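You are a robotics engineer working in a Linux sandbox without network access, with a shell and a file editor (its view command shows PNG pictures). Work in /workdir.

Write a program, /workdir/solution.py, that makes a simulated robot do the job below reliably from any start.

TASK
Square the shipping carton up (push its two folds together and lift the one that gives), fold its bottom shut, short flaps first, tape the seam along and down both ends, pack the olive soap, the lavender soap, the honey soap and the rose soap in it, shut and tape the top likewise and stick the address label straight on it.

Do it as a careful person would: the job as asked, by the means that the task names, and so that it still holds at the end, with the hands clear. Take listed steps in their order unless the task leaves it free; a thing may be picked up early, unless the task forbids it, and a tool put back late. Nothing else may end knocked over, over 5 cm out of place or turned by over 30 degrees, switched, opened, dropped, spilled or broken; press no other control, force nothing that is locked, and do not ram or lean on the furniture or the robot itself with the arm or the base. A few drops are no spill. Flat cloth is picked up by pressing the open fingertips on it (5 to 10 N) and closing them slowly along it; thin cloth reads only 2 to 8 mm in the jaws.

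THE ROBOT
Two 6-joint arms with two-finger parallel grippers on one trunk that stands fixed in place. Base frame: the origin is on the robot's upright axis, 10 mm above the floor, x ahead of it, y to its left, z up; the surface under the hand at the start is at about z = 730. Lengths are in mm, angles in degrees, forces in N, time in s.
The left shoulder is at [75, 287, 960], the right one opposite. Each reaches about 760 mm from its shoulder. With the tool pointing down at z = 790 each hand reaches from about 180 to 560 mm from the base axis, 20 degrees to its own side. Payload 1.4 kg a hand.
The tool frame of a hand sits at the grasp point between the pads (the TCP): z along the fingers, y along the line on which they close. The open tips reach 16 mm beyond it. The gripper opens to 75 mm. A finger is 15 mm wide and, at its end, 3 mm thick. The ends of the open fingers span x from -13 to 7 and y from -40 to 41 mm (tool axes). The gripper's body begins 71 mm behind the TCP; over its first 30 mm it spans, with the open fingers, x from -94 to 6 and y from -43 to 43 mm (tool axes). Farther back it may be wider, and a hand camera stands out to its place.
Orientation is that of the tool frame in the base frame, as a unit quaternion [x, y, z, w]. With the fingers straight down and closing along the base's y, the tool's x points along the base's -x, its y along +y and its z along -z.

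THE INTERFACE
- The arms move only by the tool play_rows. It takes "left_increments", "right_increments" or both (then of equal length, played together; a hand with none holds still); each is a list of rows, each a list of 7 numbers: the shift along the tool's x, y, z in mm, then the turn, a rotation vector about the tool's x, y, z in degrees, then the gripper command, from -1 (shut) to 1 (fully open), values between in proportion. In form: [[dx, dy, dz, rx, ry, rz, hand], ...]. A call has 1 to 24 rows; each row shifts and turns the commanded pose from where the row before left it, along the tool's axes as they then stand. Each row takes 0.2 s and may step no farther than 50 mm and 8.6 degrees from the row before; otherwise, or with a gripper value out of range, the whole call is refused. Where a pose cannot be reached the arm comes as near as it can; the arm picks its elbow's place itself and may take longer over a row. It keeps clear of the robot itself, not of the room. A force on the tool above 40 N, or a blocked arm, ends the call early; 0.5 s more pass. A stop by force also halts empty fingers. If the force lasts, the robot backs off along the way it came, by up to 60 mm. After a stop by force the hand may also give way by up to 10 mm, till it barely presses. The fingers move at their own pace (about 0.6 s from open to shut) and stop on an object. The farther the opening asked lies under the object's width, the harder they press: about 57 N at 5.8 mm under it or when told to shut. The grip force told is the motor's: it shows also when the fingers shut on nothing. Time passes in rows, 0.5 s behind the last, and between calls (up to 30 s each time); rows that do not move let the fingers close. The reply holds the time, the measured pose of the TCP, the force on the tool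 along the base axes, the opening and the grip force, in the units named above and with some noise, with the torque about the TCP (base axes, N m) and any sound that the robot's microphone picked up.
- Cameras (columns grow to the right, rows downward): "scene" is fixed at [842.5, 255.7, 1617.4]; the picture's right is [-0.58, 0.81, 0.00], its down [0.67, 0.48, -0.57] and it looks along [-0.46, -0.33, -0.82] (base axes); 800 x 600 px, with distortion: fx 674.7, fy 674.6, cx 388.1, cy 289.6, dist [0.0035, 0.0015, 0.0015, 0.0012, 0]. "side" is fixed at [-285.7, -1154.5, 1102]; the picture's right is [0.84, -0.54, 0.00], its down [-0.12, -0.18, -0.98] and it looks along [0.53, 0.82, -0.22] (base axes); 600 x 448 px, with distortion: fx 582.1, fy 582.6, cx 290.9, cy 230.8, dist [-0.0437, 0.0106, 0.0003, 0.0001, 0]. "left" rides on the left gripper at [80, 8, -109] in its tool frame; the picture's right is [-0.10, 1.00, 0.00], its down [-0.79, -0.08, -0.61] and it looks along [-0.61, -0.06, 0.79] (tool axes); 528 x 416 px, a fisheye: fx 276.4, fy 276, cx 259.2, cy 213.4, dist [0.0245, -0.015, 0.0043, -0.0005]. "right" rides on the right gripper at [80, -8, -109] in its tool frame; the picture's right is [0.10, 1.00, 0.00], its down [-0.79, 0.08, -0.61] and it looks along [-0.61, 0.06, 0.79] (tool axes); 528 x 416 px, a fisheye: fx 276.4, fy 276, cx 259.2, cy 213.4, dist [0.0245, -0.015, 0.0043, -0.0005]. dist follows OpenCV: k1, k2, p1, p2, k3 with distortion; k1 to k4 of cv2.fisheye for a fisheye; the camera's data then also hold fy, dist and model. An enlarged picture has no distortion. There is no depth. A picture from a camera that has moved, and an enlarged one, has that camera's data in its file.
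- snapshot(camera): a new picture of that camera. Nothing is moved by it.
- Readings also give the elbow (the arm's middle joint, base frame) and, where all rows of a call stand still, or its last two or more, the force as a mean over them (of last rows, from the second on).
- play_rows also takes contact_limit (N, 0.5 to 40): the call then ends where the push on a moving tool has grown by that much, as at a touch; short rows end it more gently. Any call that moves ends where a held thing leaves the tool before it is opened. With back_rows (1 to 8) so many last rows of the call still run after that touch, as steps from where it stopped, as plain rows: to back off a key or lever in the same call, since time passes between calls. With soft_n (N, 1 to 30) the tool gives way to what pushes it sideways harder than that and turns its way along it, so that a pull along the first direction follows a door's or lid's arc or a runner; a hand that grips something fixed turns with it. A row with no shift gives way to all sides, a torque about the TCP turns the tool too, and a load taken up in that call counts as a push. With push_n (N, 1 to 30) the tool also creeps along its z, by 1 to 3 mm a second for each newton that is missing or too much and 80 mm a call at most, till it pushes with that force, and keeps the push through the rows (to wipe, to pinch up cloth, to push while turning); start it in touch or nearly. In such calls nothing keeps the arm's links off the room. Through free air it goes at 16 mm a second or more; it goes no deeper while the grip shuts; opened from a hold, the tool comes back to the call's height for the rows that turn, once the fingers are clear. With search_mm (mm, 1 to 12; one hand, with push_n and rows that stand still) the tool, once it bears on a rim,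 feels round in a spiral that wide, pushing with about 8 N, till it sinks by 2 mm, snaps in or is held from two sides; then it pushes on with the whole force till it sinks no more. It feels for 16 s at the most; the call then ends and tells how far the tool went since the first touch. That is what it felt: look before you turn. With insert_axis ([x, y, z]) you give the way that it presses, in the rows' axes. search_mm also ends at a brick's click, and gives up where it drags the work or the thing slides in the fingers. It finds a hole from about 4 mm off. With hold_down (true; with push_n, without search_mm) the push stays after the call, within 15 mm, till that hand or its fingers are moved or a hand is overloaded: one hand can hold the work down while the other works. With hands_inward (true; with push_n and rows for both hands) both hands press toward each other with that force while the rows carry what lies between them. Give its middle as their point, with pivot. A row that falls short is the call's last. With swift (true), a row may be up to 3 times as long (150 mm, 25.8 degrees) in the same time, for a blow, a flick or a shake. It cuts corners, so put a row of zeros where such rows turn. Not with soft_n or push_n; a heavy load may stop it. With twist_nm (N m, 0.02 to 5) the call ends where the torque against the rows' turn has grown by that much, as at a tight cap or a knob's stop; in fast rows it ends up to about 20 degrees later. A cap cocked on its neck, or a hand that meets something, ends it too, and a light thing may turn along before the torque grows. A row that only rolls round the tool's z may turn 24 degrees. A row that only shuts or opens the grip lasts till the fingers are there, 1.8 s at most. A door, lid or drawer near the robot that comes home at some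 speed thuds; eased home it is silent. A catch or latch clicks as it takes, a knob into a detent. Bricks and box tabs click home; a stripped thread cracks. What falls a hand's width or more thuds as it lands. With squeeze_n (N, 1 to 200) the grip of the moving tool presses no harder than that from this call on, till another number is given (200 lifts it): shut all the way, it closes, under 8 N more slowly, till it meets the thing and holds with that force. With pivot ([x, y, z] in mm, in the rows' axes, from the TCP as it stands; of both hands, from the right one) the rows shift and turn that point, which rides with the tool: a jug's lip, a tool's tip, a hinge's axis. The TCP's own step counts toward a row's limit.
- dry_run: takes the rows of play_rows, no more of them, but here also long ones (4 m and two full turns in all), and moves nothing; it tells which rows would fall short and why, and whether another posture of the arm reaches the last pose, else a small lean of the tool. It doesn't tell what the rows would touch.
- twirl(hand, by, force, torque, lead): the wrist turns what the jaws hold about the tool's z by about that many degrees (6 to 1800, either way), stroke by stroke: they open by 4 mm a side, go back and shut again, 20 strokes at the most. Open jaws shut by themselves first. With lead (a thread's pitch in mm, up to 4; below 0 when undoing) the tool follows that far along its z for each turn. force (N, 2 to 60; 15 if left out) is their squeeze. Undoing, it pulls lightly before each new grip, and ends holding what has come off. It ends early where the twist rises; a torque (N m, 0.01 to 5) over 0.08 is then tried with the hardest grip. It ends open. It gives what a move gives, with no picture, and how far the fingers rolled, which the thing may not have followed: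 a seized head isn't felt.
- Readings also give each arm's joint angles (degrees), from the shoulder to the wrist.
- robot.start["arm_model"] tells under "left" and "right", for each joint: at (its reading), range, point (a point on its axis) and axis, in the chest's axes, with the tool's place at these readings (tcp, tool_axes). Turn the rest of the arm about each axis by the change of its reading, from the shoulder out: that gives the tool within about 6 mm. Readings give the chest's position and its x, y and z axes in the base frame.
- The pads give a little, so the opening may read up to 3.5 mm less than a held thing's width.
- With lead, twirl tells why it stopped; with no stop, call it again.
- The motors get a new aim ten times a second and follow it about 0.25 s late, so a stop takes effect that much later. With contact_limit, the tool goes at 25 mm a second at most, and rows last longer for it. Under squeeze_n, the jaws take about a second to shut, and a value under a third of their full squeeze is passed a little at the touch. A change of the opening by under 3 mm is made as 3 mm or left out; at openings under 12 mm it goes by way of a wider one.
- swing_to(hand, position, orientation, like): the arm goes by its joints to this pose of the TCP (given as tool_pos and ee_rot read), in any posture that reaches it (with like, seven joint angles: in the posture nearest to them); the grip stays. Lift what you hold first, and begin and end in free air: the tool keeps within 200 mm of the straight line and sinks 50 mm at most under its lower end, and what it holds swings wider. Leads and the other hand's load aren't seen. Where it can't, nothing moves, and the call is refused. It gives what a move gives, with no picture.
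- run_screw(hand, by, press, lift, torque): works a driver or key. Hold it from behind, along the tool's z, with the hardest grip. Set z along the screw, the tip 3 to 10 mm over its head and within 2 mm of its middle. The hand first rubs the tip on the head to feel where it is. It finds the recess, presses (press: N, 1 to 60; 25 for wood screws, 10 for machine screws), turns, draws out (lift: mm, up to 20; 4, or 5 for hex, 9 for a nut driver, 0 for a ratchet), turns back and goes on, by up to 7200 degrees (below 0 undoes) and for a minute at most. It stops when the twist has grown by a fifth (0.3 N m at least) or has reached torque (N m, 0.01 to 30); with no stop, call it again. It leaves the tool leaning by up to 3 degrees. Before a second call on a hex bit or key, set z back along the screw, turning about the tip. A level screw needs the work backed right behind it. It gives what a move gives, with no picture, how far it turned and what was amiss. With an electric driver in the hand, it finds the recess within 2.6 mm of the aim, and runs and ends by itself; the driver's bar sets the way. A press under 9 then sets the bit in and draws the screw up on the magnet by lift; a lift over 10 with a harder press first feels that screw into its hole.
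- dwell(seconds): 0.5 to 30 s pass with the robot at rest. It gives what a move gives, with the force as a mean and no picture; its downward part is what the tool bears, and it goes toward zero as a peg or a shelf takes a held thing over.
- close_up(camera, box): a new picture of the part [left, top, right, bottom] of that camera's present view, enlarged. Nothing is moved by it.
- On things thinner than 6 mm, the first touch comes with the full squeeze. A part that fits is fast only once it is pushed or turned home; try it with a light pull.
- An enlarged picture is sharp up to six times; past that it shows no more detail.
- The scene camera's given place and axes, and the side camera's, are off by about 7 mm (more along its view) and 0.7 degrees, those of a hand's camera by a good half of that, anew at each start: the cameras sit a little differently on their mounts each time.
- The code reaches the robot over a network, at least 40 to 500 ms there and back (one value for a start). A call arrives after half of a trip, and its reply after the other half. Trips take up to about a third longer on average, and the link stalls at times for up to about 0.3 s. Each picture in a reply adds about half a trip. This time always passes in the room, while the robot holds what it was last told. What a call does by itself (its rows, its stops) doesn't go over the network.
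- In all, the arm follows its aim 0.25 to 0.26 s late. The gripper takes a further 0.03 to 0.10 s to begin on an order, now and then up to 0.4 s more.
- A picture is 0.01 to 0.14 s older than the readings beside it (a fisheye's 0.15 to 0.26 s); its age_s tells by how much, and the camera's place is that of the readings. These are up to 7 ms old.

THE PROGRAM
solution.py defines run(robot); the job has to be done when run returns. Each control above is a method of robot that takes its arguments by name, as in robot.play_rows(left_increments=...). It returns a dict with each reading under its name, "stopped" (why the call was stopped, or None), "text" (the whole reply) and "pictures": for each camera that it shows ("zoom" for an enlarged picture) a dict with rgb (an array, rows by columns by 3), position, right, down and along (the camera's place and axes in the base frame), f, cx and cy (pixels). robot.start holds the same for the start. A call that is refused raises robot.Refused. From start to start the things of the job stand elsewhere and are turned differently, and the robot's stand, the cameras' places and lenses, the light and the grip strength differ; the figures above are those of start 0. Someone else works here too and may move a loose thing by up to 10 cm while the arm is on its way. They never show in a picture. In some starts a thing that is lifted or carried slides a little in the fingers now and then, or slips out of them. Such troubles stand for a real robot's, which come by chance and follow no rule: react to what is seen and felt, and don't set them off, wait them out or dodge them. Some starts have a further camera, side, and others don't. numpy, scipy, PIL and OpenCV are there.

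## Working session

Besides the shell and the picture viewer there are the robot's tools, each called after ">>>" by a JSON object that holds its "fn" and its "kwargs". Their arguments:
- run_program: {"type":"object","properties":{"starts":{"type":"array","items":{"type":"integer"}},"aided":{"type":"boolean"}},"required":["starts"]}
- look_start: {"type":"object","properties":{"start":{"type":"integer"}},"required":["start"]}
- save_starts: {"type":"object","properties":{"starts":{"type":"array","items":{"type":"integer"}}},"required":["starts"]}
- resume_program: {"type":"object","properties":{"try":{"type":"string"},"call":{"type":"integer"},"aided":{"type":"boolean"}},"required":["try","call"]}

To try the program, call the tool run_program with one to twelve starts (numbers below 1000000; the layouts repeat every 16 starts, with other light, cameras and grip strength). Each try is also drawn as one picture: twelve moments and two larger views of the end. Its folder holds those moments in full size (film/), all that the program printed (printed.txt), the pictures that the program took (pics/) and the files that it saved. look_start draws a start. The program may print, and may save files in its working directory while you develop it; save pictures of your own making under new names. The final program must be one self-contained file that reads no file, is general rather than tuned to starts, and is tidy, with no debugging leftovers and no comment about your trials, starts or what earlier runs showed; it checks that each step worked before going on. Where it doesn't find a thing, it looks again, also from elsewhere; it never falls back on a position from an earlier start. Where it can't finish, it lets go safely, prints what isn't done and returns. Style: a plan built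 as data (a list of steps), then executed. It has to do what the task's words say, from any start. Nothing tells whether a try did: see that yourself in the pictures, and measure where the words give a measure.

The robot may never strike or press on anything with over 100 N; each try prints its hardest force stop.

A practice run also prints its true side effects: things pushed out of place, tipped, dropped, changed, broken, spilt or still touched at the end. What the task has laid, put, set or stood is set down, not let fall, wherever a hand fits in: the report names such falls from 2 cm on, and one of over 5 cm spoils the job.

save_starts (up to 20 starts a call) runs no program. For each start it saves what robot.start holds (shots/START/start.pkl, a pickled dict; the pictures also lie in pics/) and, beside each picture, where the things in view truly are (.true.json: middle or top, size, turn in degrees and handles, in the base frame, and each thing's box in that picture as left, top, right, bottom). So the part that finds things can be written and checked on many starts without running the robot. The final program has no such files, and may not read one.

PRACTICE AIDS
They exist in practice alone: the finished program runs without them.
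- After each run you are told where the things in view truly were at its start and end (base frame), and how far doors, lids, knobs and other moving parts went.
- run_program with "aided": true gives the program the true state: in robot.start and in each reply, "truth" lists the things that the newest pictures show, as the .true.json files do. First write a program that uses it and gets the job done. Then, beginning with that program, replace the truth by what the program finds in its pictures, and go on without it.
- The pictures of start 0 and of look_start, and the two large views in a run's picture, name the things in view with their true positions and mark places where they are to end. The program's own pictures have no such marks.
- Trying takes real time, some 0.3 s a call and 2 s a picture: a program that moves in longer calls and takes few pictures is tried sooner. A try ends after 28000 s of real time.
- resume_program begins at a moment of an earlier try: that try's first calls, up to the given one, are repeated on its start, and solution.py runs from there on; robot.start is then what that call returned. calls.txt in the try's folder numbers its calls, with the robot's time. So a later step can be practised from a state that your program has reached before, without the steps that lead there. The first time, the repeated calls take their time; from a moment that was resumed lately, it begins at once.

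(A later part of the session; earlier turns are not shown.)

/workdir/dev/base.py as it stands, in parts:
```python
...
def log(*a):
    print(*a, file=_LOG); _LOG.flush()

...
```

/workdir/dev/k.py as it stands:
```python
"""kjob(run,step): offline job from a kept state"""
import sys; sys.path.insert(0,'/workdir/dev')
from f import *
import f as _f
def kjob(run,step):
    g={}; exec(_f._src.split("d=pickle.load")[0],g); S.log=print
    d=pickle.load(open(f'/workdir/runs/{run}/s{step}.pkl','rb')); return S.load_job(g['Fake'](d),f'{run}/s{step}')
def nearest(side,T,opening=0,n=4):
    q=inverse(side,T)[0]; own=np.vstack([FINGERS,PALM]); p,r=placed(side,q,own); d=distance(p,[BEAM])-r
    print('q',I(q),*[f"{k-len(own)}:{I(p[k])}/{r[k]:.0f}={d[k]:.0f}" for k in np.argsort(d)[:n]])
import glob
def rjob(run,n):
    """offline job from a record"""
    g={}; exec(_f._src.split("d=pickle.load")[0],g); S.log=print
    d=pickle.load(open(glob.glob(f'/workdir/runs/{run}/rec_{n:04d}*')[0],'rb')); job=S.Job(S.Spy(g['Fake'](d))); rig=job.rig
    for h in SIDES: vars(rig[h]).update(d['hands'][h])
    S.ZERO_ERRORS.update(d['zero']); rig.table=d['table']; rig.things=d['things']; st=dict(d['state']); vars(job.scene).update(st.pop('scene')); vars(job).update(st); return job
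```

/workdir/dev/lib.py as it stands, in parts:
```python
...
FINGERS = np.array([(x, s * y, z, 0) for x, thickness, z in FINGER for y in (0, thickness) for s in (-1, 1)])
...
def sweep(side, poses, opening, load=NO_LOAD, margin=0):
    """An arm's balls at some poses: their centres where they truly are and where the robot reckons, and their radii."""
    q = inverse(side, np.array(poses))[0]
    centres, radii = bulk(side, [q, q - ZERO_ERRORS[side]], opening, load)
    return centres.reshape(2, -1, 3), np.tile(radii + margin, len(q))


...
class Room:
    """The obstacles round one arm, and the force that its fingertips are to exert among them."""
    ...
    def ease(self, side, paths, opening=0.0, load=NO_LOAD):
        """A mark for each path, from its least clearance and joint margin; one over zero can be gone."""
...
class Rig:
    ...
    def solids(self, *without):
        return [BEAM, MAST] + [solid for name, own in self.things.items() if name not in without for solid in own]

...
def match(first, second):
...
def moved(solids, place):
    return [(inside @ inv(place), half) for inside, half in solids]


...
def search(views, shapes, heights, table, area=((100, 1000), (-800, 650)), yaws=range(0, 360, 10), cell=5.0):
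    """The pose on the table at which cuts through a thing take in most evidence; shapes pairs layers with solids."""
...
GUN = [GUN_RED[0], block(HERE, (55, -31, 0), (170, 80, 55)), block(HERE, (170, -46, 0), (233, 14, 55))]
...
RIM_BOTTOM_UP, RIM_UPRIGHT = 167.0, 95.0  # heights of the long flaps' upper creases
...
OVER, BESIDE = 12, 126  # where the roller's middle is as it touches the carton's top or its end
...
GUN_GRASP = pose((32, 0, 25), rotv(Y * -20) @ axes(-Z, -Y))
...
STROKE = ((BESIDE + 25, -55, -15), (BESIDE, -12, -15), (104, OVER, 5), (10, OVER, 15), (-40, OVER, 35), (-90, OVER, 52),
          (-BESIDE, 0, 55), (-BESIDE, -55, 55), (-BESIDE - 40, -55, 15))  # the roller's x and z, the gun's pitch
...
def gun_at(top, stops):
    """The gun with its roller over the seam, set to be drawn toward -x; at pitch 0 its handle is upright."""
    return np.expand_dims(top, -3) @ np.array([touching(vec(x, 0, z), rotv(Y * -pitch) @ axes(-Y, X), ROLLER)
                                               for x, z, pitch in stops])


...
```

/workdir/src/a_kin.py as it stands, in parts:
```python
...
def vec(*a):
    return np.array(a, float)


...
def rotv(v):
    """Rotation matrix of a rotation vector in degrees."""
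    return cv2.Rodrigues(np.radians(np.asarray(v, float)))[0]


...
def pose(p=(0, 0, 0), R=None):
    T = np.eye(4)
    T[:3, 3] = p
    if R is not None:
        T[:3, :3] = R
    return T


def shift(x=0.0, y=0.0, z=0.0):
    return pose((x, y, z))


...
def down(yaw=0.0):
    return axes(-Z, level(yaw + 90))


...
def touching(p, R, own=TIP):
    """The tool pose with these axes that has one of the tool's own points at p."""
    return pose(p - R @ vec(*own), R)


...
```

```bash
cd /workdir; cat src/f_flaps.py; sed -n 30,50p runs/073_start91/log.txt; sed -n 38,60p runs/073_start94/log.txt
```

```text
# ---------------------------------------------------------------- folding the flaps

RAMP = ((0, 0, 7.5), (12, 0, 7), (26, 2, 5.5), (40, 6, 4.5), (55, 11, 4), (68, 15, 4))  # flap angle, hand's turn, force


def ramp_ways(k, places):
    """Ways to fold a flap by its top edge under a sloping side of the shut fingers, and the forces that it takes.

    The push is so steep that the light carton stays put. The ways are given from the middle of the carton's rim."""
    flap, end = CREASES[k], 90 if k % 2 else 118
    fingers = FINGERS[:28, :3] @ np.swapaxes(ATTITUDES, 1, 2)
    tips = fingers[np.arange(len(fingers)), (fingers[:, :8] @ vec(sn(25), 0, -cs(25))).argmax(1)]
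    behind = fingers[:, 8:] - tips[:, None]
    slopes = np.degrees(np.arctan2(behind[..., 2], behind[..., 0]))
    paths = []
    for i in np.flatnonzero(np.abs(slopes.min(1) - 27) < 4):
        ramp = behind[i, slopes[i].argmin()]
        ramp = 17 * ramp / math.hypot(ramp[0], ramp[2])
        path = [pose(rotv(Y * a) @ (-4, 0, 75), rotv(Y * flatter)) @ pose(-tips[i] - ramp, ATTITUDES[i])
                for a, flatter, _ in RAMP]
        path += [pose(rotv(Y * a) @ (-4, -ramp[1], 57), rotv(Y * flatter)) @ pose(-tips[i], ATTITUDES[i])
                 for a, flatter in np.linspace((80, 15), (end, 0), 3)]
        paths += [flap @ shift(0, place, 0) @ np.array(path) for place in places]
    stages = [(force, 14) for *_, force in RAMP] + [(5, 90 - a) for a in np.linspace(80, end, 3)]
    return np.array(paths), np.array([flap[:3, :3] @ rotv(Y * -slant) @ -Z * force * (1.4 if k % 2 else 1) for force, slant in stages])


def wedge_ways():
    """Ways to hold both short flaps down, one with the fingertips and one with the heel of the fingers."""
    poses = []
    for roll, skew in product(range(-12, 25, 6), range(-24, 17, 8)):
        R = rotv(Z * skew) @ rotv(X * roll) @ rotv(Y * 33) @ down()
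        tip, heel = R @ (-6, 0, 16), R @ (-94, 0, -52)
        poses += [pose(vec(0, y, -2) - (*(tip + heel)[:2] / 2, heel[2]), R) for y in range(15, 41, 5)]
    return np.stack([shift(0, 0, 90) @ poses, poses], 1)


RAMP_WAYS = [ramp_ways(k, places) for k, places in enumerate(((0,), (20, 40), (-15, 0), (70, 85)))]
RAMP_SIDES = ("right", "right", "right", "left")
WEDGE_WAYS = wedge_ways()


def ramp_way(rig, box, rim, k, without=(), other=None):
    flaps = carton_solids(box, rim, (0, 0, 0, 0))[1:]
    body, end = block(box, (-114, -79, 0), (114, 79, rim - 25)), block(box, (60, -79, 0), (114, 79, rim - 4))
    near = (flaps[1:], [body], [*flaps[1::2], end], [flaps[1], body])[k]
    paths = box @ shift(0, 0, rim) @ RAMP_WAYS[k][0]
    judged = [0, 2, 4] if k == 3 else [0, 2, 4, 6, 8]
    room = Room(rig.table, rig.solids("carton", *without) + near, other, RAMP_WAYS[k][1][judged] @ box[:3, :3].T)
    return room.choose(RAMP_SIDES[k], paths, "a flap", judged=judged, dislike=8 * paths[:, 0, 2, 2])


def wedge_way(rig, box, rim, without=()):
    beside = carton_solids(box, rim, (90, -8, 90, 45))[2::2]
    return Room(rig.table, rig.solids("carton", *without) + beside).choose(
        "right", box @ shift(0, 0, rim) @ WEDGE_WAYS, "the short flaps", dislike=8 * WEDGE_WAYS[:, 0, 2, 2])


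class Ramp:
    """One hand's way over one flap, from where that flap stands."""

    def __init__(self, job, k):
        self.rig, self.side = job.rig, RAMP_SIDES[k]
        self.path = ramp_way(job.rig, job.box, job.rim, k, other=job.rig.room(self.side).other)
        self.forces = RAMP_WAYS[k][1] @ job.box[:3, :3].T
        self.done = int(np.argmin([abs(angle + 4 - job.flaps[k]) for angle, *_ in RAMP]))
        outward = 75 * sn(min(0, job.flaps[k] + 4)) * flap_frame(job.box, k, job.rim)[:3, 0]
        self.path[0, :3, 3] += outward
        job.rig[self.side].opening = 0
        job.rig.travel(self.side, shift(0, 0, 40) @ self.path[self.done])
        job.rig.move({self.side: shift(0, 0, 8) @ self.path[self.done]}, speed=60)

    def go(self, until=9):
        part = slice(self.done, until)
        self.rig.move({self.side: self.path[part]}, speed=40, push={self.side: (self.forces[part], TIP)})
        self.done = until

    def lean_aside(self, solids):
        """Keep the flap down, but turn the hand about its fingertips, away from some solids."""
        last, rig = self.path[-1], self.rig
        turns = np.array(list(product(range(-30, 31, 10), repeat=3)))
        poses = np.array([touching(apply(last, TIP), rotv(by) @ last[:3, :3]) for by in turns])
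        points = carried(poses, np.vstack([FINGERS[8:], PALM])[:, :3])
        rise = (points[..., 2] - apply(last, TIP)[2]) / np.linalg.norm(points - apply(last, TIP), axis=-1)
        dislike = np.linalg.norm(turns, axis=1) / 5 + wanting(rise.min(1), 0.1, 0.25) - np.minimum(distance(points[:, 8:], solids).min(1), 25)
        aside = rig.room(self.side, "carton").choose(self.side, poses[:, None], "a flap", dislike=dislike)
        log('   aside', I(logr(aside[0][:3, :3] @ last[:3, :3].T)), round(distance(apply(aside[0], FINGERS[16:, :3]), solids).min()))
        rig.move({self.side: aside}, push={self.side: (self.forces[-1], TIP)})


def pinch_way(job, stops, rim, flaps=(0, 0, 0, 0), shear=90, without=(), which=(1, 3)):
    """A hand and its way that take the open carton by a long flap and lead that through some of the carton's poses."""
    ways = list(product(which, (1, -1), (0, -35, 35), range(-45, 46, 15)))
    grasps = np.array([flap_frame(HERE, k, rim, shear) @ turn(Y, flaps[k] * (abs(flaps[k]) > 16))
                       @ touching(vec(-2, place, 48), rotv(X * tilt) @ axes(-Z, way * X)) for k, way, place, tilt in ways])
    stops = np.array([shift(0, 0, 55) @ stops[0], *stops, shift(0, 0, 55) @ stops[-1]])
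    solids = carton_solids(HERE, rim, flaps, shear)
    cramped = distance(carried(grasps, FINGERS[:, :3]), solids[1::2]).min(1) < 12
    cramped |= (distance(carried(grasps, PALM[:, :3]), solids) - PALM[:, 3]).min(1) < 10
    side, k = job.either_hand(stops @ grasps[~cramped, None], "a flap", 46, np.abs(ways)[~cramped, 2:].sum(1) / 15, without)
    return side, stops @ grasps[~cramped][k]


def tow_stops(start, end):
    return [blend(start, end, s) for s in np.linspace(0, 1, 4)]


def pinch_flap(job, stops, which=(1, 3)):
    rig = job.rig
    side, path = pinch_way(job, stops, job.rim, job.flaps, job.shear, which=which)
    job.approach({side: path}, 46)
    rig.move({side: path[1]}, speed=80)
    rig.grip({side: 0})
    check(rig[side].width > 1, "the flap is not in the fingers")
    return side, path


def leave_flap(rig, side, path):
    rig.move({side: path[-2]}, speed=50)
    rig.grip({side: 36})
    rig.move({side: path[-1]})


def spread_flaps(job):
    """Bend the long flaps a little outward, so that the short ones pass between them."""
    for k in (1, 3):
        crease = flap_frame(HERE, k, job.rim, job.shear)
        side, path = pinch_flap(job, [job.box, job.box @ crease @ turn(Y, -22) @ inv(crease), job.box], [k])
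        job.rig.move({side: path[1:3]}, speed=40, push={side: (-6 * Z, TIP)})
        DEV(job, 'spread', [side])
        leave_flap(job.rig, side, path)
        job.flaps[k] = 0
        job.see_carton([side])


def tow_box(job, site):
    """Take the open carton to a site: through the air while it is empty, since the table's drag would skew it."""
    rig, site = job.rig, job.sites[site]
    for allowed in (1, 1.3, 2):
        gap, angle = apart(job.box, site)
        if gap < 12 * allowed and angle < 3.5 * allowed:
            return
        side, path = pinch_flap(job, tow_stops(job.box, site))
        rig.move({side: shift(0, 0, 3 if job.packed else 24) @ path[1:-1]}, speed=80, spin=30)
        DEV(job, 'towed', [side])
        if job.packed:
            rig.move({side: path[-2] @ inv(rig[side].pose) @ path[-2]}, speed=50)  # makes up for the arm's lag
        leave_flap(rig, side, path)
        job.box = site
        job.see_carton([side])
    check(apart(job.box, site)[0] < 25, "the carton does not follow the hand")


def fold_short(job, k):
    rig, enough = job.rig, 58 if job.rim == RIM_BOTTOM_UP else 45  # the soaps stop the top flaps early
    if job.flaps[k] > enough:
        return
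    if job.attempt:
        tow_box(job, "work")
    if job.attempt % 2 and job.flaps[k] < 20:
        spread_flaps(job)
    job.free("left")
    ramp = Ramp(job, k)
    if job.packed:
        ramp.path[-1] = blend(*ramp.path[-2:], 0.5)
    ramp.go(4)
    log('   lag', round(apart(rig["right"].pose, rig["right"].goal)[0]))
    check(apart(rig["right"].pose, rig["right"].goal)[0] < (35 if job.attempt else 15), "a short flap is jammed")
    ramp.go()
    rig.rest(2.0)
    DEV(job, 'short', 'right')
    rig.move({"right": shift(0, 0, 70) @ rig["right"].goal})
    job.flaps[k] = enough + 15
    job.see_carton(["right"], [k], lambda: job.flaps[k] <= enough)
    check(job.flaps[k] > enough, "a short flap has not taken its fold")


def fold_long(job):
    rig = job.rig
    if min(job.flaps[1::2]) > 40:
        return
    if job.flaps[3] < 35:
        wedge = wedge_way(rig, job.box, job.rim)
        job.approach({"right": wedge}, 0)
        rig.move({"right": wedge[1]}, speed=60, push={"right": (-6 * Z, (-50, 0, -18))})
        DEV(job, "wedge")
        near = Ramp(job, 3)
        near.go(5)
        DEV(job, "near55")
        rig.move({"right": wedge[0]}, speed=80)
        rig.move({"right": shift(0, -120, 0) @ wedge[0]})
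    else:
        job.free("right")
        near = Ramp(job, 3)
    near.go()
    near.lean_aside([flap_solids(job.box, job.rim, (0, angle, 0, 0))[1] for angle in range(0, 90, 10)])
    job.flaps = [90, job.flaps[1], 90, 90]
    job.see_carton(["right"])
    Ramp(job, 1).go()
    DEV(job, "both")
    rig.rest(1.5)
    rig.move({side: shift(0, 0, 80) @ rig[side].goal for side in SIDES}, speed=80)
    job.note_box(flaps=(88, 53, 88, 53))
    job.free("right")
    job.see_carton(["left"], [1, 3], lambda: min(job.flaps[1::2]) <= 40)
    check(min(job.flaps[1::2]) > 40, "a long flap has not taken its fold")
  [157] carton l 395,-108,-84 d 2,7,0 a 0,0,0,0 true -0,-0,0,0 sh 84/84 q 79/5
#7 [158] 327s bring the carton before the hands
[164] towed |l 393,-124,996 e-3,1,-1 1d F0,1,-2 M-6,10,-1 w2.5
  [172] carton l 487,-124,-53 d 1,-5,-1 a 0,0,-2,0 true -0,-0,0,-1 sh 85/84 q 79/3
#8 [173] 354s fold the first short bottom flap
   lag 6
[179] short |r 523,-177,905 e4,-2,9 2d F-3,0,5 M-5,-7,0 w0.0
  [185] carton r 487,-115,-54 d -7,6,-1 a 74,0,0,0 true 72,-2,-0,-1 sh 88/87 q 68/3
#9 [186] 383s fold the second short bottom flap
   lag 6
[192] short |r 453,-66,902 e6,4,7 2d F4,-1,4 M-8,-4,2 w0.0
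  [198] carton r 481,-107,-53 d -11,0,1 a 74,0,72,-2 true 72,-2,66,-1 sh 87/87 q 77/1
#10 [199] 413s fold the long bottom flaps
   aside 30,0,20 25
  [215] carton r 498,-110,-59 d 13,12,-6 a 90,0,90,90 true 90,-1,90,90 sh 87/92 q 70/1
  [228] carton l 490,-112,-60 d -2,-8,-2 a 88,54,88,50 true 88,51,88,53 sh 87/91 q 81/4
#11 [229] 480s tape the bottom
  [233] gun r d 1,-1,0 q 96/1
  [237] gun r d 0,-1,0 q 84/1
  [241] held 42,-21,8 q 61/0
TROUBLE [241] the left hand has no clear way to the carton's corner @tape>brace_way
  [205] carton l 395,-18,-75 d 8,6,0 a 0,0,0,0 true 0,0,-0,0 sh 80/80 q 75/4
#7 [206] 372s bring the carton before the hands
[212] towed |l 301,-183,991 e-3,1,-8 2d F-1,5,-4 M-4,5,-2 w2.6
  [220] carton l 398,-201,-62 d 0,-2,-1 a 0,0,-1,0 true 0,0,-0,-0 sh 79/80 q 67/4
#8 [221] 398s fold the first short bottom flap
   lag 6
[227] short |r 424,-257,903 e2,-2,2 2d F-1,1,4 M-5,1,0 w0.0
  [233] carton r 404,-196,-68 d -2,7,-6 a 68,0,0,0 true 72,-2,-0,-0 sh 89/87 q 80/2
#9 [234] 424s fold the second short bottom flap
   lag 11
[240] short |r 381,-138,901 e1,2,0 1d F0,-2,4 M2,2,2 w0.0
  [246] carton r 403,-188,-67 d -7,2,1 a 68,0,72,-1 true 72,-2,69,-0 sh 86/87 q 82/2
#10 [247] 450s fold the long bottom flaps
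   aside 30,0,20 24
  [263] carton r 409,-196,-67 d 10,3,0 a 90,0,90,90 true 90,-1,90,90 sh 86/88 q 73/3
  [274] carton l 405,-194,-70 d -3,-2,-3 a 88,52,88,52 true 89,50,89,53 sh 86/88 q 80/5
#11 [275] 506s tape the bottom
  [279] gun r d -1,0,0 q 95/1
  dock 0,-90,20 4 4
  [282] gun r d -1,1,1 q 62/2
  [288] gun r d 0,2,1 q 64/2
  [292] gun r d 1,-1,0 q 82/1
  [296] held 38,-31,6 q 58/0
```

```bash
cd /workdir; python3 - <<'E'
import re,glob
for f in sorted(glob.glob('runs/068*/log.txt')+glob.glob('runs/073*/log.txt')):
    L=open(f).read().split('\n'); site=None; last=None; o=[]
    for l in L:
        m=re.search(r'site shut (-?\d+),(-?\d+) (-?\d+)',l)
        if m: site=list(map(int,m.groups()))
        m=re.search(r'carton [lr] (-?\d+),(-?\d+),(-?\d+) d',l)
        if m: last=list(map(int,m.groups()))
        if re.match(r'#(8|10|11|20|22|23) ',l): o.append(l.split()[0]+':'+','.join(str(a-b) for a,b in zip(last,site)))
    print(f[5:16],site,*o)
E
cat > dev/t26.py <<'E'
import sys; sys.path.insert(0,'/workdir/dev')
from k import *
job=rjob('073_start91',241) if glob.glob('/workdir/runs/073_start91/rec_0241*') else rjob('073_start91',240)
rig=job.rig; rig.things={}
def marks(top,B):
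    P=np.array([touching(vec(x, y, 0), rotv(Z * way) @ rotv(Y * -tilt) @ down(roll)) for x,y, tilt, way, roll in B])
    ending = gun_at(top, STROKE[3:-1])
    taping = sweep("right", [*ending, *gun_at(top, [(-BESIDE - 9, -10, 55), STROKE[-1]])] @ GUN_GRASP, 22, margin=8)
    guns = [solid for gun in ending for solid in moved(GUN, gun)]
    room = Room(rig.table, rig.solids("carton") + guns, taping, -20 * Z)
    braces = top @ P
    low = (FINGERS[:, :3] @ braces[:, 2, :3].T).min(0) - 16 * braces[:, 2, 2]
    braces[:, 2, 3] -= low
    m=room.ease('left',np.stack([shift(0, 0, 40) @ braces, braces], 1))-50*(low<-6); return m.max(),B[m.argmax()]
B0=list(product((-85, -70, -55, -40),(58,), (35, 45, 55, 65), range(-75, 1, 15), range(0, 360, 30)))
B1=list(product((-100,-85, -70, -55, -40),(58,68), (35, 45, 55, 65,72), range(-90, 1, 10), range(0, 360, 20)))
for x,y in ((490,-120),(400,-200),(430,-150)):
    for yaw in (-46,-54,-62,-70):
        top=pose((x,y,rig.table+RIM_BOTTOM_UP+4),rotv(Z*yaw)); print(x,y,yaw,*[f'{m:.0f} {b}' for m,b in (marks(top,B0),marks(top,B1))])
E
python3 dev/t26.py
```

```text
068_start64 [440, -160, -52] #8:-5,-2,-1 #10:6,-6,-2 #11:6,-8,-3 #20:-1,0,-1
068_start65 [440, -160, -52] #8:-2,1,-2 #10:-10,23,-3 #11:-9,16,-6 #20:-7,-1,-1 #22:-6,-4,-1 #23:-5,-8,0
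068_start67 [430, -160, -55] #8:-4,-3,-1 #10:-4,11,-4 #11:-4,5,-7 #20:-3,-1,-3 #22:2,-9,-2 #23:0,-11,-1
068_start68 [440, -160, -52] #8:2,-5,-1 #10:-2,3,-1 #11:1,0,-2
068_start69 [420, -220, -64] #8:1,-8,-1 #10:16,-17,-2 #11:13,-15,-6
068_start70 [450, -160, -52] #8:-1,-1,-1 #10:-3,8,-4 #11:-3,4,-7
068_start71 [440, -160, -52] #8:-2,-1,0 #10:-5,14,-2 #11:-4,5,-5 #20:-5,-1,-2 #22:-2,-4,0 #23:-3,-6,0
068_start72 [440, -160, -52] #8:-1,-3,0 #10:-5,8,-1 #11:-5,6,-2 #20:-2,-1,0 #22:2,-2,-1 #23:0,-3,0
068_start73 [470, -120, -52] #8:7,-4,0 #10:3,9,0 #11:9,-7,-6
068_start74 [440, -160, -52] #8:-1,0,0 #10:-13,25,-2 #11:-11,15,-4 #20:0,2,0 #22:-1,0,-1 #23:-1,1,0
068_start76 [470, -160, -55] #8:-1,-5,-1 #10:-3,5,-2 #11:-2,1,-4 #20:-5,1,0 #22:-4,0,1 #23:-3,-4,1
068_start77 [430, -180, -55] #8:-2,-1,0 #10:-3,12,-3 #11:-2,11,-5 #20:-6,0,-1 #22:-5,-2,-1 #23:-2,-6,-2
073_start80 [470, -160, -55] #8:2,-1,0 #10:-6,17,-1 #11:1,6,-3
073_start82 [480, -160, -52] #8:0,-1,0 #10:-3,5,-1 #11:-3,4,-4 #20:-7,0,0 #22:1,-1,2 #23:3,-3,4
073_start84 [430, -180, -52] #8:1,-4,-1 #10:-4,8,-2 #11:-2,-3,-7 #20:-3,-1,0 #22:-2,-3,1 #23:0,-6,1
073_start85 [420, -220, -58] #8:-2,-3,0 #10:-4,19,-2 #11:-4,8,-6 #20:-9,6,1 #22:-8,4,1 #23:-8,2,1
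073_start86 [490, -120, -52] #8:0,-4,0 #10:-6,7,-2 #11:-6,5,-3
073_start89 [490, -120, -52] #8:1,-7,-1 #10:-1,5,-1 #11:-3,-2,-5
073_start91 [490, -120, -52] #8:-3,-4,-1 #10:-9,13,-1 #11:0,8,-8
073_start92 [470, -180, -55] #8:0,-3,-1 #10:-10,13,-1 #11:-5,4,-4 #20:4,5,3 #22:4,7,3 #23:1,7,3
073_start94 [400, -200, -61] #8:-2,-1,-1 #10:3,12,-6 #11:5,6,-9
073_start95 [430, -200, -52] #8:-1,-1,0 #10:-8,15,-2 #11:-7,11,-4
490 -120 -46 22 (-70, 58, 65, -45, 0) 23 (-100, 68, 55, -40, 20)
490 -120 -54 12 (-85, 58, 65, -30, 0) 22 (-100, 68, 72, -30, 0)
490 -120 -62 -0 (-85, 58, 45, -30, 120) -0 (-85, 58, 45, -30, 120)
490 -120 -70 -0 (-55, 58, 55, -15, 60) -0 (-55, 68, 65, -20, 60)
400 -200 -46 22 (-85, 58, 55, -45, 30) 23 (-100, 68, 55, -50, 40)
400 -200 -54 22 (-85, 58, 55, -45, 30) 23 (-100, 68, 55, -40, 20)
400 -200 -62 21 (-85, 58, 55, -30, 30) 23 (-100, 68, 55, -30, 20)
400 -200 -70 -0 (-55, 58, 55, -30, 60) 3 (-100, 68, 72, -30, 0)
430 -150 -46 22 (-85, 58, 55, -45, 30) 23 (-100, 68, 55, -50, 40)
430 -150 -54 22 (-70, 58, 55, -30, 30) 23 (-100, 68, 55, -40, 20)
430 -150 -62 8 (-85, 58, 65, -30, 0) 19 (-100, 68, 72, -30, 0)
430 -150 -70 -0 (-40, 58, 35, 0, 0) -0 (-70, 58, 35, -10, 40)
```

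```bash
cd /workdir; cat src/dd_things.py; grep -n "RIM_" src/de_carton.py | head -4
```

```text
# ---------------------------------------------------------------- the things on the table
# Each has a frame on the table's top.

HERE = np.eye(4)


def drum(middle, radius, low, high):
    return [block(pose((*middle, 0), rotv(Z * a)), (-radius, -0.26 * radius, low), (radius, 0.26 * radius, high))
            for a in range(0, 180, 30)]


# The flat carton: the origin lies under the middle of its lower long wall, x points to the fold that gives.
FLAT = [block(HERE, (-111, -121, 0), (261, 121, 10))]
# The tape gun: the origin lies under its handle, x points to the roller.
GUN_RED = [block(HERE, (-74, -11.5, 13), (51, 11.5, 45))] + drum((115, 25), 36, 49, 55)
GUN_ROLL = drum((115, 25), 54, 5, 53)
GUN = [GUN_RED[0], block(HERE, (55, -31, 0), (170, 80, 55)), block(HERE, (170, -46, 0), (233, 14, 55))]
# The label: x runs along it toward the feeder's back; its first 24 mm hang free.
LABEL = [block(HERE, (-45, -30, 74.5), (45, 30, 75.5))]
FEEDER = LABEL + [block(HERE, (-14, -59, 0), (92, 59, 75)), block(HERE, (-22, -50, 70), (-14, 50, 75))]
LEAFLET = [block(turn(Z, way) @ shift(-96, 0, 0) @ turn(Y, 20), (0, -210, 0), (5, 210, 282)) for way in (0, 180)]
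SOAP = [block(HERE, (-44, -26.5, 0), (44, 26.5, 33))]
SOAP_ON_SIDE = [block(HERE, (-44, -16.5, 0), (44, 16.5, 53))]
SOAP_HUES = {"olive": 103, "lavender": -64, "honey": 83, "rose": -8}
WALLS = [block(HERE, (-900, 0, -700), (1500, 400, 1500)), block(HERE, (840, -1500, -700), (1500, 0, 1500))]


class Kind:
    """How a rigid thing looks: pairs of a colour and the solids that have it, where to cut them, how they may be turned."""

    def __init__(self, solids, looks, heights, yaws, least=0.35):
        self.solids, self.looks, self.heights, self.yaws = solids, looks, heights, yaws
        self.least = least  # the share of it that has to show


KINDS = {
    "leaflet": Kind(LEAFLET, [(paper_look, LEAFLET[:1])], (10, 70, 130, 190, 250), range(-60, 61, 4), 0.15),
    "carton": Kind(FLAT, [(card_look, FLAT)], (6,), range(-150, 30, 5)),
    "gun": Kind(GUN, [(red_look, GUN_RED), (roll_look, GUN_ROLL)], (35, 51), range(0, 360, 10)),
    "label": Kind(FEEDER, [(paper_look, LABEL)], (75,), range(-90, 90, 10)),
    **{name: Kind(SOAP, [(soap_look, SOAP)], (8, 28), range(-90, 90, 10)) for name in SOAP_HUES},
}


def soap_hue(views, soap):
    ends = apply(soap, grid((-38, -30, 30, 38), (-16, 0, 16), 26))
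    colour = np.zeros(2)
    for view in views:
        sure = view.sample(ends, view.clear) * (view.place[2, 3] - soap[2, 3])**2 / apart(view.place, soap)[0]**3
        colour += [(view.sample(ends, tint) * sure).sum() for tint in view.tints[:2]]
    return heading(colour)


class Scene:
    """Where the things lie, as last seen."""

    def __init__(self, rig):
        self.rig, self.places, self.corner, self.casts = rig, {}, None, {}

    def __getitem__(self, name):
        return self.places[name]

    def note(self, name, place, solids=None):
        self.places[name] = place
        self.rig.things[name] = moved(solids or KINDS[name].solids, place)

    def forget(self, name):
        self.rig.things.pop(name, None)

    def inland(self, points):
        """How far points lie inside the table's edges."""
        p = apply(inv(self.corner), points)
        return np.minimum.reduce([p[..., 0], 840 - p[..., 0], -p[..., 1], 1390 + p[..., 1]])

    def on_table(self, eye, rays):
        return self.inland(eye + rays * (self.rig.table - eye[2]) / np.minimum(rays[..., 2:], -1e-3)) > 8

    def layers(self, name, views, look, middle=None):
        others = [solid for other, own in self.rig.things.items() if other not in (name, "walls") for solid in own]
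        return [evidence(view, look, others, middle, self.on_table) for view in views]

    def find_table(self, views):
        self.casts = {side: colour_cast([view for view in views if view.side == side], self.rig.table) for side in SIDES}
        for view in views:
            view.tints = tints(view, self.casts[view.side])
        self.corner = table_corner(views, self.rig.table, [])
        self.note("walls", self.corner, WALLS)

    def place_of(self, name, views, near):
        kind, where = KINDS[name], {}
        middle = None if near is None else near[:3, 3] + kind.heights[0] * Z
        shapes = [(self.layers(name, views, look, middle), solids) for look, solids in kind.looks]
        if near is not None:
            where["area"] = np.add.outer(near[:2, 3], (-130, 130))
            place, shown, amiss = settle(views, shapes, near)
        if near is None or shown < 0.6 or amiss > 0.04:
            place, shown, amiss = settle(views, shapes, search(views, shapes, kind.heights, self.rig.table, yaws=kind.yaws, **where))
        if name in SOAP_HUES and amiss > 0.06:
            on_side = settle(views, [(shapes[0][0], SOAP_ON_SIDE)], place)
            place, shown, amiss = on_side if on_side[2] < amiss / 2 else (place, shown, amiss)
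        log_fit(self, name, views, near, place, shown, amiss)
        return place if shown > kind.least and amiss < 0.2 * shown else None

    def which_soap(self, hue, sought):
        """Of two soaps that are much alike, it is rather the one that is sought or has not been seen yet."""
        return min(SOAP_HUES, key=lambda name: abs(wrap(SOAP_HUES[name] - hue)) - 25 * (name == sought) - 25 * (name not in self.places))

    def find(self, name, views, near=None):
        """Note where a thing is, anywhere or near a pose; tells whether it was found."""
        for _ in SOAP_HUES:
            place = self.place_of(name, views, near)
            if place is None:
                break
            found = self.which_soap(soap_hue(views, place), name) if name in SOAP_HUES else name
            self.note(found, place)
            if found == name:
                return True
        return False
6:RIM_BOTTOM_UP, RIM_UPRIGHT = 167.0, 95.0  # heights of the long flaps' upper creases
7:RIM_SIDE = 158.0  # its height when it lies on a side with the bottom shut
48:    if rim == RIM_SIDE:
55:    if rim != RIM_BOTTOM_UP:
```

```bash
cd /workdir; cat src/d_see.py
```

```text
# ---------------------------------------------------------------- seeing

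CUBE = np.array(list(product((-1, 1), repeat=3)), float)


def corners(solid):
    return apply(inv(solid[0]), CUBE * solid[1])


def moved(solids, place):
    return [(inside @ inv(place), half) for inside, half in solids]


def entry(eye, rays, solids):
    """After how many of their lengths rays first meet one of the solids."""
    first = np.full(rays.shape[:-1], np.inf)
    for inside, half in solids:
        start, along = apply(inside, eye), 1 / (rays @ inside[:3, :3].T + 1e-12)
        near, far = (-start * along - half * np.abs(along)).max(-1), (-start * along + half * np.abs(along)).min(-1)
        first = np.where((near < far) & (far > 0), np.minimum(first, near), first)
    return first


def tints(view, cast):
    """Redness, yellowness and brightness of each pixel, all against the bare table's."""
    light = np.log(cv2.GaussianBlur(view.rgb.astype(np.float32), (0, 0), 0.6) + 10)
    unclipped = step(light.max(-1), 5.58, 5.5)
    red, yellow = (light[..., k] - light[..., k + 1] - cast[k] * unclipped for k in (0, 1))
    table = light[..., 1][(view.clear > 0.9) & (red + yellow < -0.03) & (red < 0.03)]
    return red, yellow, light[..., 1] - (np.percentile(table, 60) if table.size > 500 else 4.8)


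def colour_cast(views, table):
    """By how much a camera shows the table redder and yellower than it is."""
    points = grid(np.arange(400, 650, 8), np.arange(-450, 300, 8), table)
    seen = np.vstack([np.stack([view.sample(points, tint) for tint in tints(view, (0, 0))], -1)
                      [view.sample(points, view.clear) > 0.9] for view in views])
    warmth = seen[:, 0] + seen[:, 1]
    return np.median(seen[warmth < np.percentile(warmth, 15) + 0.08, :2], axis=0) - (-0.04, -0.11)


def card_look(red, yellow, bright):
    shade = np.clip(bright, -0.6, 0)
    return 2 * step(red + yellow + 0.3 * shade, 0.05, 0.28) * step(yellow + 0.1 * shade, 0.02, 0.12) * step(red, -0.05, 0) - 1


def soap_look(red, yellow, bright):
    shade = np.minimum(bright, 0)
    return 2 * np.maximum.reduce([step(red + 0.3 * shade, 0.03, 0.12), step(yellow + 0.3 * shade, 0.02, 0.2),
                                  step(red - yellow, 0.17, 0.27), step(bright, 0.3, 0.6)]) - 1


def packed_look(*tint):
    return np.maximum(card_look(*tint), 0.7 * soap_look(*tint) - 0.3)


def paper_look(red, yellow, bright):
    return (2 * step(bright, 0.1, 0.5) - 1) * step(np.maximum(red, yellow), 0.14, 0.07)


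def red_look(red, yellow, bright):
    own = step(red - np.abs(yellow), 0.08, 0.28)
    return own - (1 - own) * step(yellow, 0.25, 0.1)


def roll_look(red, yellow, bright):
    return 2 * np.maximum(step(red + yellow, 0.1, 0.45), step(bright, 0.2, 0.6)) - 1


def table_look(red, yellow, bright):
    return 2 * step(red + yellow, 0.08, -0.06) - 1


def note_robot(view, mount):
    """Mark the pixels that the robot itself does not fill."""
    size = view.rgb.shape[1::-1]
    eye, tool = view.place[:3, 3], view.place @ inv(mount)
    view.sparse_rays = view.rays(grid(np.arange(1.5, size[0], 4), np.arange(1.5, size[1], 4), 0)[..., :2].swapaxes(0, 1))
    joints, width, load = view.arms[OTHER[view.side]]
    centres, radii = bulk(OTHER[view.side], joints + ZERO_ERRORS[OTHER[view.side]], width, load)
    clear = ~hidden(eye, eye + 2000 * view.sparse_rays.reshape(-1, 3), centres, radii + 12)
    clear = clear.reshape(view.sparse_rays.shape[:2]) & np.isinf(entry(eye, view.sparse_rays, [BEAM]))
    clear &= np.isinf(entry(eye, view.sparse_rays, [block(tool, (-100, -92, -220), (14, 92, -61))]))
    clear &= view.sparse_rays @ view.place[:3, 2] > cs(60)
    view.clear = cv2.resize(clear.astype(np.float32), size)
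    half = view.arms[view.side][1] / 2
    for s in (-1, 1):
        finger = [(x, s * (half + y), z) for x, thickness, z in (*FINGER, (8, 38, -64)) for y in (0, thickness)]
        outline = cv2.convexHull(view.project(apply(tool, finger)).astype(np.int32))
        cv2.polylines(cv2.fillConvexPoly(view.clear, outline, 0), [outline], True, 0, int(view.focal[0] / 40))


def evidence(view, look, others=(), middle=None, inland=None):
    """For each pixel: 1 where a thing shows, -1 where it surely is not, 0 where something else may hide it."""
    layer = (look(*view.tints) * view.clear).astype(np.float32)
    eye, rays = view.place[:3, 3], view.sparse_rays
    met = entry(eye, rays, [(inside, half + 3) for inside, half in others])
    seen = np.isinf(met) if middle is None else met > np.linalg.norm(middle - eye)
    plain = np.isinf(met) if inland is None else np.isinf(met) & inland(eye, rays)
    seen, plain = (cv2.resize(mask.astype(np.float32), layer.shape[::-1]) for mask in (seen, plain))
    return seen * np.minimum(layer, layer * (0.3 + 0.7 * plain))


def from_above(views, layers, points):
    """The evidence of several views at a grid of points, the nearer and steeper ones counting more."""
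    total, weights = 0, 0.03
    for view, layer in zip(views, layers):
        away = points - view.place[:3, 3]
        weight = 300 * np.abs(away[..., 2]) / (away**2).sum(-1)
        total, weights = total + weight * view.sample(points, layer), weights + weight * view.sample(points, view.clear)
    return (total / weights).astype(np.float32)


def search(views, shapes, heights, table, area=((100, 1000), (-800, 650)), yaws=range(0, 360, 10), cell=5.0):
    """The pose on the table at which cuts through a thing take in most evidence; shapes pairs layers with solids."""
    reach = int(max(np.linalg.norm(corners(solid)[:, :2], axis=1).max() for _, own in shapes for solid in own) / cell) + 1
    xs, ys = (np.arange(low - reach * cell, high + reach * cell, cell) for low, high in area)
    offsets = cell * np.arange(-reach, reach + 1)
    scores = np.zeros((len(yaws), len(xs), len(ys)))
    for (layers, solids), height in product(shapes, heights):
        seen = from_above(views, layers, grid(xs, ys, table + height))
        for k, yaw in enumerate(yaws):
            cut = step(distance(grid(offsets, offsets, height) @ rotv(Z * yaw), solids), cell / 2, -cell / 2)
            scores[k] += cv2.filter2D(seen, -1, cut, borderType=cv2.BORDER_CONSTANT)
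    scores = scores[:, reach:-reach, reach:-reach]
    k, i, j = np.unravel_index(scores.argmax(), scores.shape)
    return pose((xs[i + reach], ys[j + reach], table), rotv(Z * yaws[k]))


class Window:
    """A view's evidence round one point, without the lens's distortion."""

    def __init__(self, view, layer, middle, radius):
        self.eye = view.place[:3, 3]
        far = np.linalg.norm(middle - self.eye)
        self.axes = axes(middle - self.eye, view.place[:3, 1])
        wide = min(radius / far, 1.2)
        self.half = int(np.clip(1.5 * view.focal[0] * wide, 30, 170))
        self.focal = self.half / wide
        offsets = np.arange(-self.half, self.half + 1)
        self.layer = view.sample(self.eye + grid(offsets, offsets, self.focal).swapaxes(0, 1) @ self.axes.T, layer)
        self.weight = 300 * far / self.focal**2  # a cell's area, counted more from close by
        self.far = far

    def cover(self, parts):
        """The evidence inside the outline of some convex parts, each given by its corners."""
        mask = np.zeros(self.layer.shape, np.uint8)
        for part in parts:
            p = (part - self.eye) @ self.axes
            uv = 16 * (self.half + self.focal * p[:, :2] / np.maximum(p[:, 2:], 10))
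            cv2.fillConvexPoly(mask, cv2.convexHull(uv.astype(np.int32)), 1, shift=4)
        return self.layer[mask.view(bool)]

    def telling(self, parts):
        return np.abs(np.append(self.cover(parts), 0)).mean()**3 / self.far


def climb(score, start, steps, rounds=6):
    """The best values near a start, found in ever finer steps."""
    best, most = vec(*start), score(vec(*start))
    single = np.eye(len(best))
    tries = [s * d for d in single for s in (1, -1)]
    tries += [s * single[i] + t * single[j] for i in range(min(len(best), 4)) for j in range(i) for s in (1, -1) for t in (1, -1)]
    for size in 0.5 ** np.arange(rounds):
        for _ in range(15):
            before = most
            for way in tries:
                values = best + size * way * steps
                if (got := score(values)) > most:
                    best, most = values, got
            if most == before:
                break
    return best


def fit(views, layers, shape, start, steps, margin=50, stiffness=0.0):
    """Bring a thing's outline onto the evidence. shape gives, for some values, the convex parts that go with each
    set of layers. Tells the values and the shares of the outline that speak for and against them."""
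    points = np.vstack([part for parts in shape(vec(*start)) for part in parts])
    middle = (points.min(0) + points.max(0)) / 2
    radius = np.linalg.norm(points - middle, axis=1).max() + margin
    windows = [[Window(view, layer, middle, radius) for view, layer in zip(views, own)] for own in layers]

    def covers(values):
        return [[w.weight * w.cover(parts) for w in own] for own, parts in zip(windows, shape(values))]

    telling = np.argsort([-w.telling(shape(vec(*start))[0]) for w in windows[0]])[:7]
    windows = [[own[k] for k in telling] for own in windows]
    values = climb(lambda v: sum(cover.sum() for own in covers(v) for cover in own) - np.abs(stiffness * (v - start)).sum(),
                   start, steps)
    inside = np.concatenate([[0]] + [w.cover(parts) for own, parts in zip(windows, shape(values)) for w in own])
    return values, np.mean(np.maximum(inside, 0)), np.mean(inside < -0.5)


def without_edges(view, solids):
    """The clear pixels of a view, but for those along the edges that some solids show."""
    eye, mask = view.place[:3, 3], view.clear.copy()
    points = np.vstack([np.linspace(own[a], own[a | bit], 60) for own in map(corners, solids)
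                        for a in range(8) for bit in (1, 2, 4) if not a & bit])
    for u, v in view.project(points[entry(eye, points - eye, solids) > 0.98]):
        cv2.circle(mask, (round(u), round(v)), 4, 0, -1)
    return mask


def edge_support(view, mask, edges, solids):
    """The length of some edges along which the picture shows a step or a line, less some for where it shows none."""
    eye = view.place[:3, 3]
    points = np.linspace(edges[:, 0], edges[:, 1], 14, axis=1)[:, 1:-1]
    along = edges[:, 1:] - edges[:, :1]
    across = np.cross(points - eye, along)
    length = np.linalg.norm(across, axis=-1) / np.linalg.norm(points - eye, axis=-1)
    across /= np.linalg.norm(across, axis=-1, keepdims=True)
    a, b, c = (view.sample(points + d * across, view.tints[2]) for d in (-4, 0, 4))
    strength = step(np.abs(a - c) + 0.5 * np.abs(b - (a + c) / 2), 0.02, 0.3)
    shown = view.sample(points, mask) * (entry(eye, points - eye, solids) > 0.98)
    return ((strength - 0.3) * shown * length).mean(1).sum()


def slid(place, values):
    return place @ pose((*values[:2], 0), rotv(Z * values[2]))


def settle(views, shapes, place):
    """The pose near a given one at which a rigid thing fits best, and the shares for and against it."""
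    parts = [np.array([corners(solid) for solid in solids]) for _, solids in shapes]
    values, shown, amiss = fit(views, [layers for layers, _ in shapes],
                               lambda v: [apply(slid(place, v), own) for own in parts], (0, 0, 0), (6, 6, 4))
    return slid(place, values), shown, amiss


def table_corner(views, table, things):
    """The table's near left corner: x runs inland from its front edge, y outward over its left edge."""
    layers = [evidence(view, table_look, things) for view in views]
    cell, best = 5.0, (-np.inf, None)
    xs, ys = np.arange(-100, 900, cell), np.arange(-700, 1000, cell)
    seen = from_above(views, layers, grid(xs, ys, table))
    for yaw in np.arange(-40, 40, 0.5):
        points = grid(xs, ys, table) @ rotv(Z * yaw).T
        at = ((points[..., :2] - (xs[0], ys[0])) / cell).astype(np.float32)
        turned = cv2.remap(seen, at[..., 1], at[..., 0], cv2.INTER_LINEAR)
        band = np.r_[-np.ones(8), 0, np.ones(8)]
        front = cv2.filter2D(turned, -1, band[:, None]).cumsum(1)
        left = cv2.filter2D(turned, -1, -band[None])[::-1].cumsum(0)[::-1]
        if (front + left).max() > best[0]:
            best = ((front + left).max(), pose(points.reshape(-1, 3)[(front + left).argmax()], rotv(Z * yaw)))
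    return best[1]
```

```bash
cd /workdir; grep -n "gun" runs/073_start82/log.txt | head; cd dev; cat v.py; cat u.py; EV=red_look C=2 W=500 python3 v.py 073_start82 247
```

```text
50:  [244] gun r d 1,0,0 q 82/0
52:  [247] gun r d 2,0,0 q 57/16
53:TROUBLE [247] the gun is no longer under the hand @tape>take_gun>slide_gun>grip_gun>hover
55:  [259] gun r d 1,0,1 q 86/1
57:  [262] gun r d 4,1,0 q 57/15
58:TROUBLE [262] the gun is no longer under the hand @tape>take_gun>slide_gun>grip_gun>hover
60:  [273] gun r d -1,0,0 q 85/1
62:  [276] gun r d 3,1,0 q 61/9
63:  [282] gun r d 0,-5,-1 q 87/1
64:  [286] gun r d -5,-1,0 q 83/1
"""v.py run n n n... : draw carton records"""
from u import *
ims=[]; run=None
for a in sys.argv[1:]:
    if 'start' in a: run=a; continue
    d=rec(glob.glob(f'/workdir/runs/{run}/rec_{int(a):04d}*')[0]); v=prep(d)[-1]; im=big(v,1); st=d['state']
    if d['kind']=='carton':
        g=d['got']; draw(im,v,tube_solids(*g) if len(g)==2 else card_solids(g[0],st['rim'],g[1],g[2]))
    elif d['kind'] in KINDS: draw(im,v,moved(KINDS[d['kind']].solids,d['place']))
    ims.append(im)
    if os.environ.get('EV'):
        v.tints=tints(v,st['scene']['casts'][v.side]); e=evidence(v,globals()[os.environ['EV']]); ims.append(cv2.cvtColor((127+127*e).astype(np.uint8),cv2.COLOR_GRAY2BGR))
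mont(ims,min(len(ims),int(os.environ.get('C',3))),int(os.environ.get('W',500)))
import sys,os; sys.path.insert(0,'/workdir/dev')
from lib import *
import pickle,glob
np.set_printoptions(precision=1,suppress=True,linewidth=200)
def views(path):
    out=[]
    for d in pickle.load(open(path,'rb')):
        v=View.__new__(View); vars(v).update(d); out.append(v)
    return out
def plan_view(v,F,xr,yr,z,res=0.5,grid=20):
    xs=np.arange(xr[0],xr[1],res); ys=np.arange(yr[1],yr[0],-res)
    G=np.stack([*np.meshgrid(xs,ys),np.full((len(ys),len(xs)),float(z))],-1)
    im=v.sample(apply(F,G))[...,::-1].copy(); o=im.copy()
    if grid:
        for x in range(int(np.ceil(xr[0]/grid))*grid,xr[1],grid):
            u=int(round((x-xr[0])/res)); cv2.line(o,(u,0),(u,9999),(0,255,0) if x else (0,255,255)); cv2.putText(im,str(x),(u+1,10),0,.33,(255,255,255))
        for y in range(int(np.ceil(yr[0]/grid))*grid,yr[1],grid):
            u=int(round((yr[1]-y)/res)); cv2.line(o,(0,u),(9999,u),(0,255,0) if y else (0,255,255)); cv2.putText(im,str(y),(1,u-1),0,.33,(255,255,255))
    return cv2.addWeighted(im,.75,o,.25,0)
def why(side,P,solids,opening=0,other=None,load=NO_LOAD):
    q,m=inverse(side,np.array(P)); print('q',q,'margin',m)
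    print('solids',[Room(0,[s]).clearance(side,q,opening,load).round() for s in solids], 'other',Room(0,[],other).clearance(side,q,opening,load).round())
def rec(path):
    d=pickle.load(open(path,'rb')); V=[]
    for e in d['views']:
        v=View.__new__(View); vars(v).update(e); v.rgb=cv2.imdecode(e['rgb'],1); V.append(v)
    d['views']=V; return d
def wire(im,v,P,col=(0,255,0),k=1,closed=True):
    P=np.asarray(P,float); Q=np.concatenate([np.linspace(a,b,8) for a,b in zip(P,np.roll(P,-1,0) if closed else P[1:])])
    cv2.polylines(im,[(((v.project(Q)+.5)*k-.5)*16).astype(np.int32)],False,col,1,cv2.LINE_AA,4)
def big(v,k=2): return cv2.resize(v.rgb[...,::-1],None,fx=k,fy=k,interpolation=cv2.INTER_CUBIC)
def mont(ims,cols,w=None,path='/workdir/dev/m.png'):
    if w: ims=[cv2.resize(i,(w,int(i.shape[0]*w/i.shape[1])),interpolation=cv2.INTER_AREA) for i in ims]
    H=max(i.shape[0] for i in ims); W=max(i.shape[1] for i in ims); o=np.zeros((H*-(-len(ims)//cols),W*cols,3),np.uint8)
    for k,i in enumerate(ims): o[k//cols*H:k//cols*H+i.shape[0],k%cols*W:k%cols*W+i.shape[1]]=i if i.ndim==3 else i[...,None]
    cv2.imwrite(path,o)
def tpose(t): return pose(t['centre'],rotv(Z*t['yaw']))
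def top(t): s=vec(*t['size'])/2; return apply(tpose(t),[s*(a,b,1) for a,b in ((-1,-1),(1,-1),(1,1),(-1,1))])
import types,time,warnings; warnings.simplefilter('ignore')
def prep(d):
    V=d['views']
    for k,v in enumerate(V):
        if not hasattr(v,'arms'):
            v.arms={h:(d['hands'][h]['joints'],d['hands'][h]['width'],NO_LOAD) for h in SIDES}
            if d['kind']=='survey': v.arms={w.side:(inverse(w.side,w.read)[0],75,NO_LOAD) for w in V[k//2*2:k//2*2+2]}
        note_robot(v,d['hands'][v.side]['mount']@d['hands'][v.side]['mount_error'])
    return V
def truths(d,T=None):
    T=T or d['allT']; o={}
    for n,t in T.items():
        k={'front wall':'carton','red tape gun':'gun','address label':'label','carton leaflet':'leaflet'}.get(n,n.split()[0] if n.endswith('soap') and 'goal' not in n else None)
        if k: o[k]=pose((*(t['handles'][0] if k=='gun' else t['centre'])[:2],d['table']),rotv(Z*(t['yaw']+90*(k in('label','leaflet')))))
    return o
def I(v): return ','.join(str(int(round(a))) for a in v)
def draw(im,v,solids,col=(0,255,0),k=1):
    for s in solids:
        c=corners(s)
        for f in ((0,1,3,2),(4,5,7,6),(0,1,5,4),(2,3,7,6)): wire(im,v,c[list(f)],col,k)
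import lib; lib.log_fit=lib.log=lambda *a:None
```

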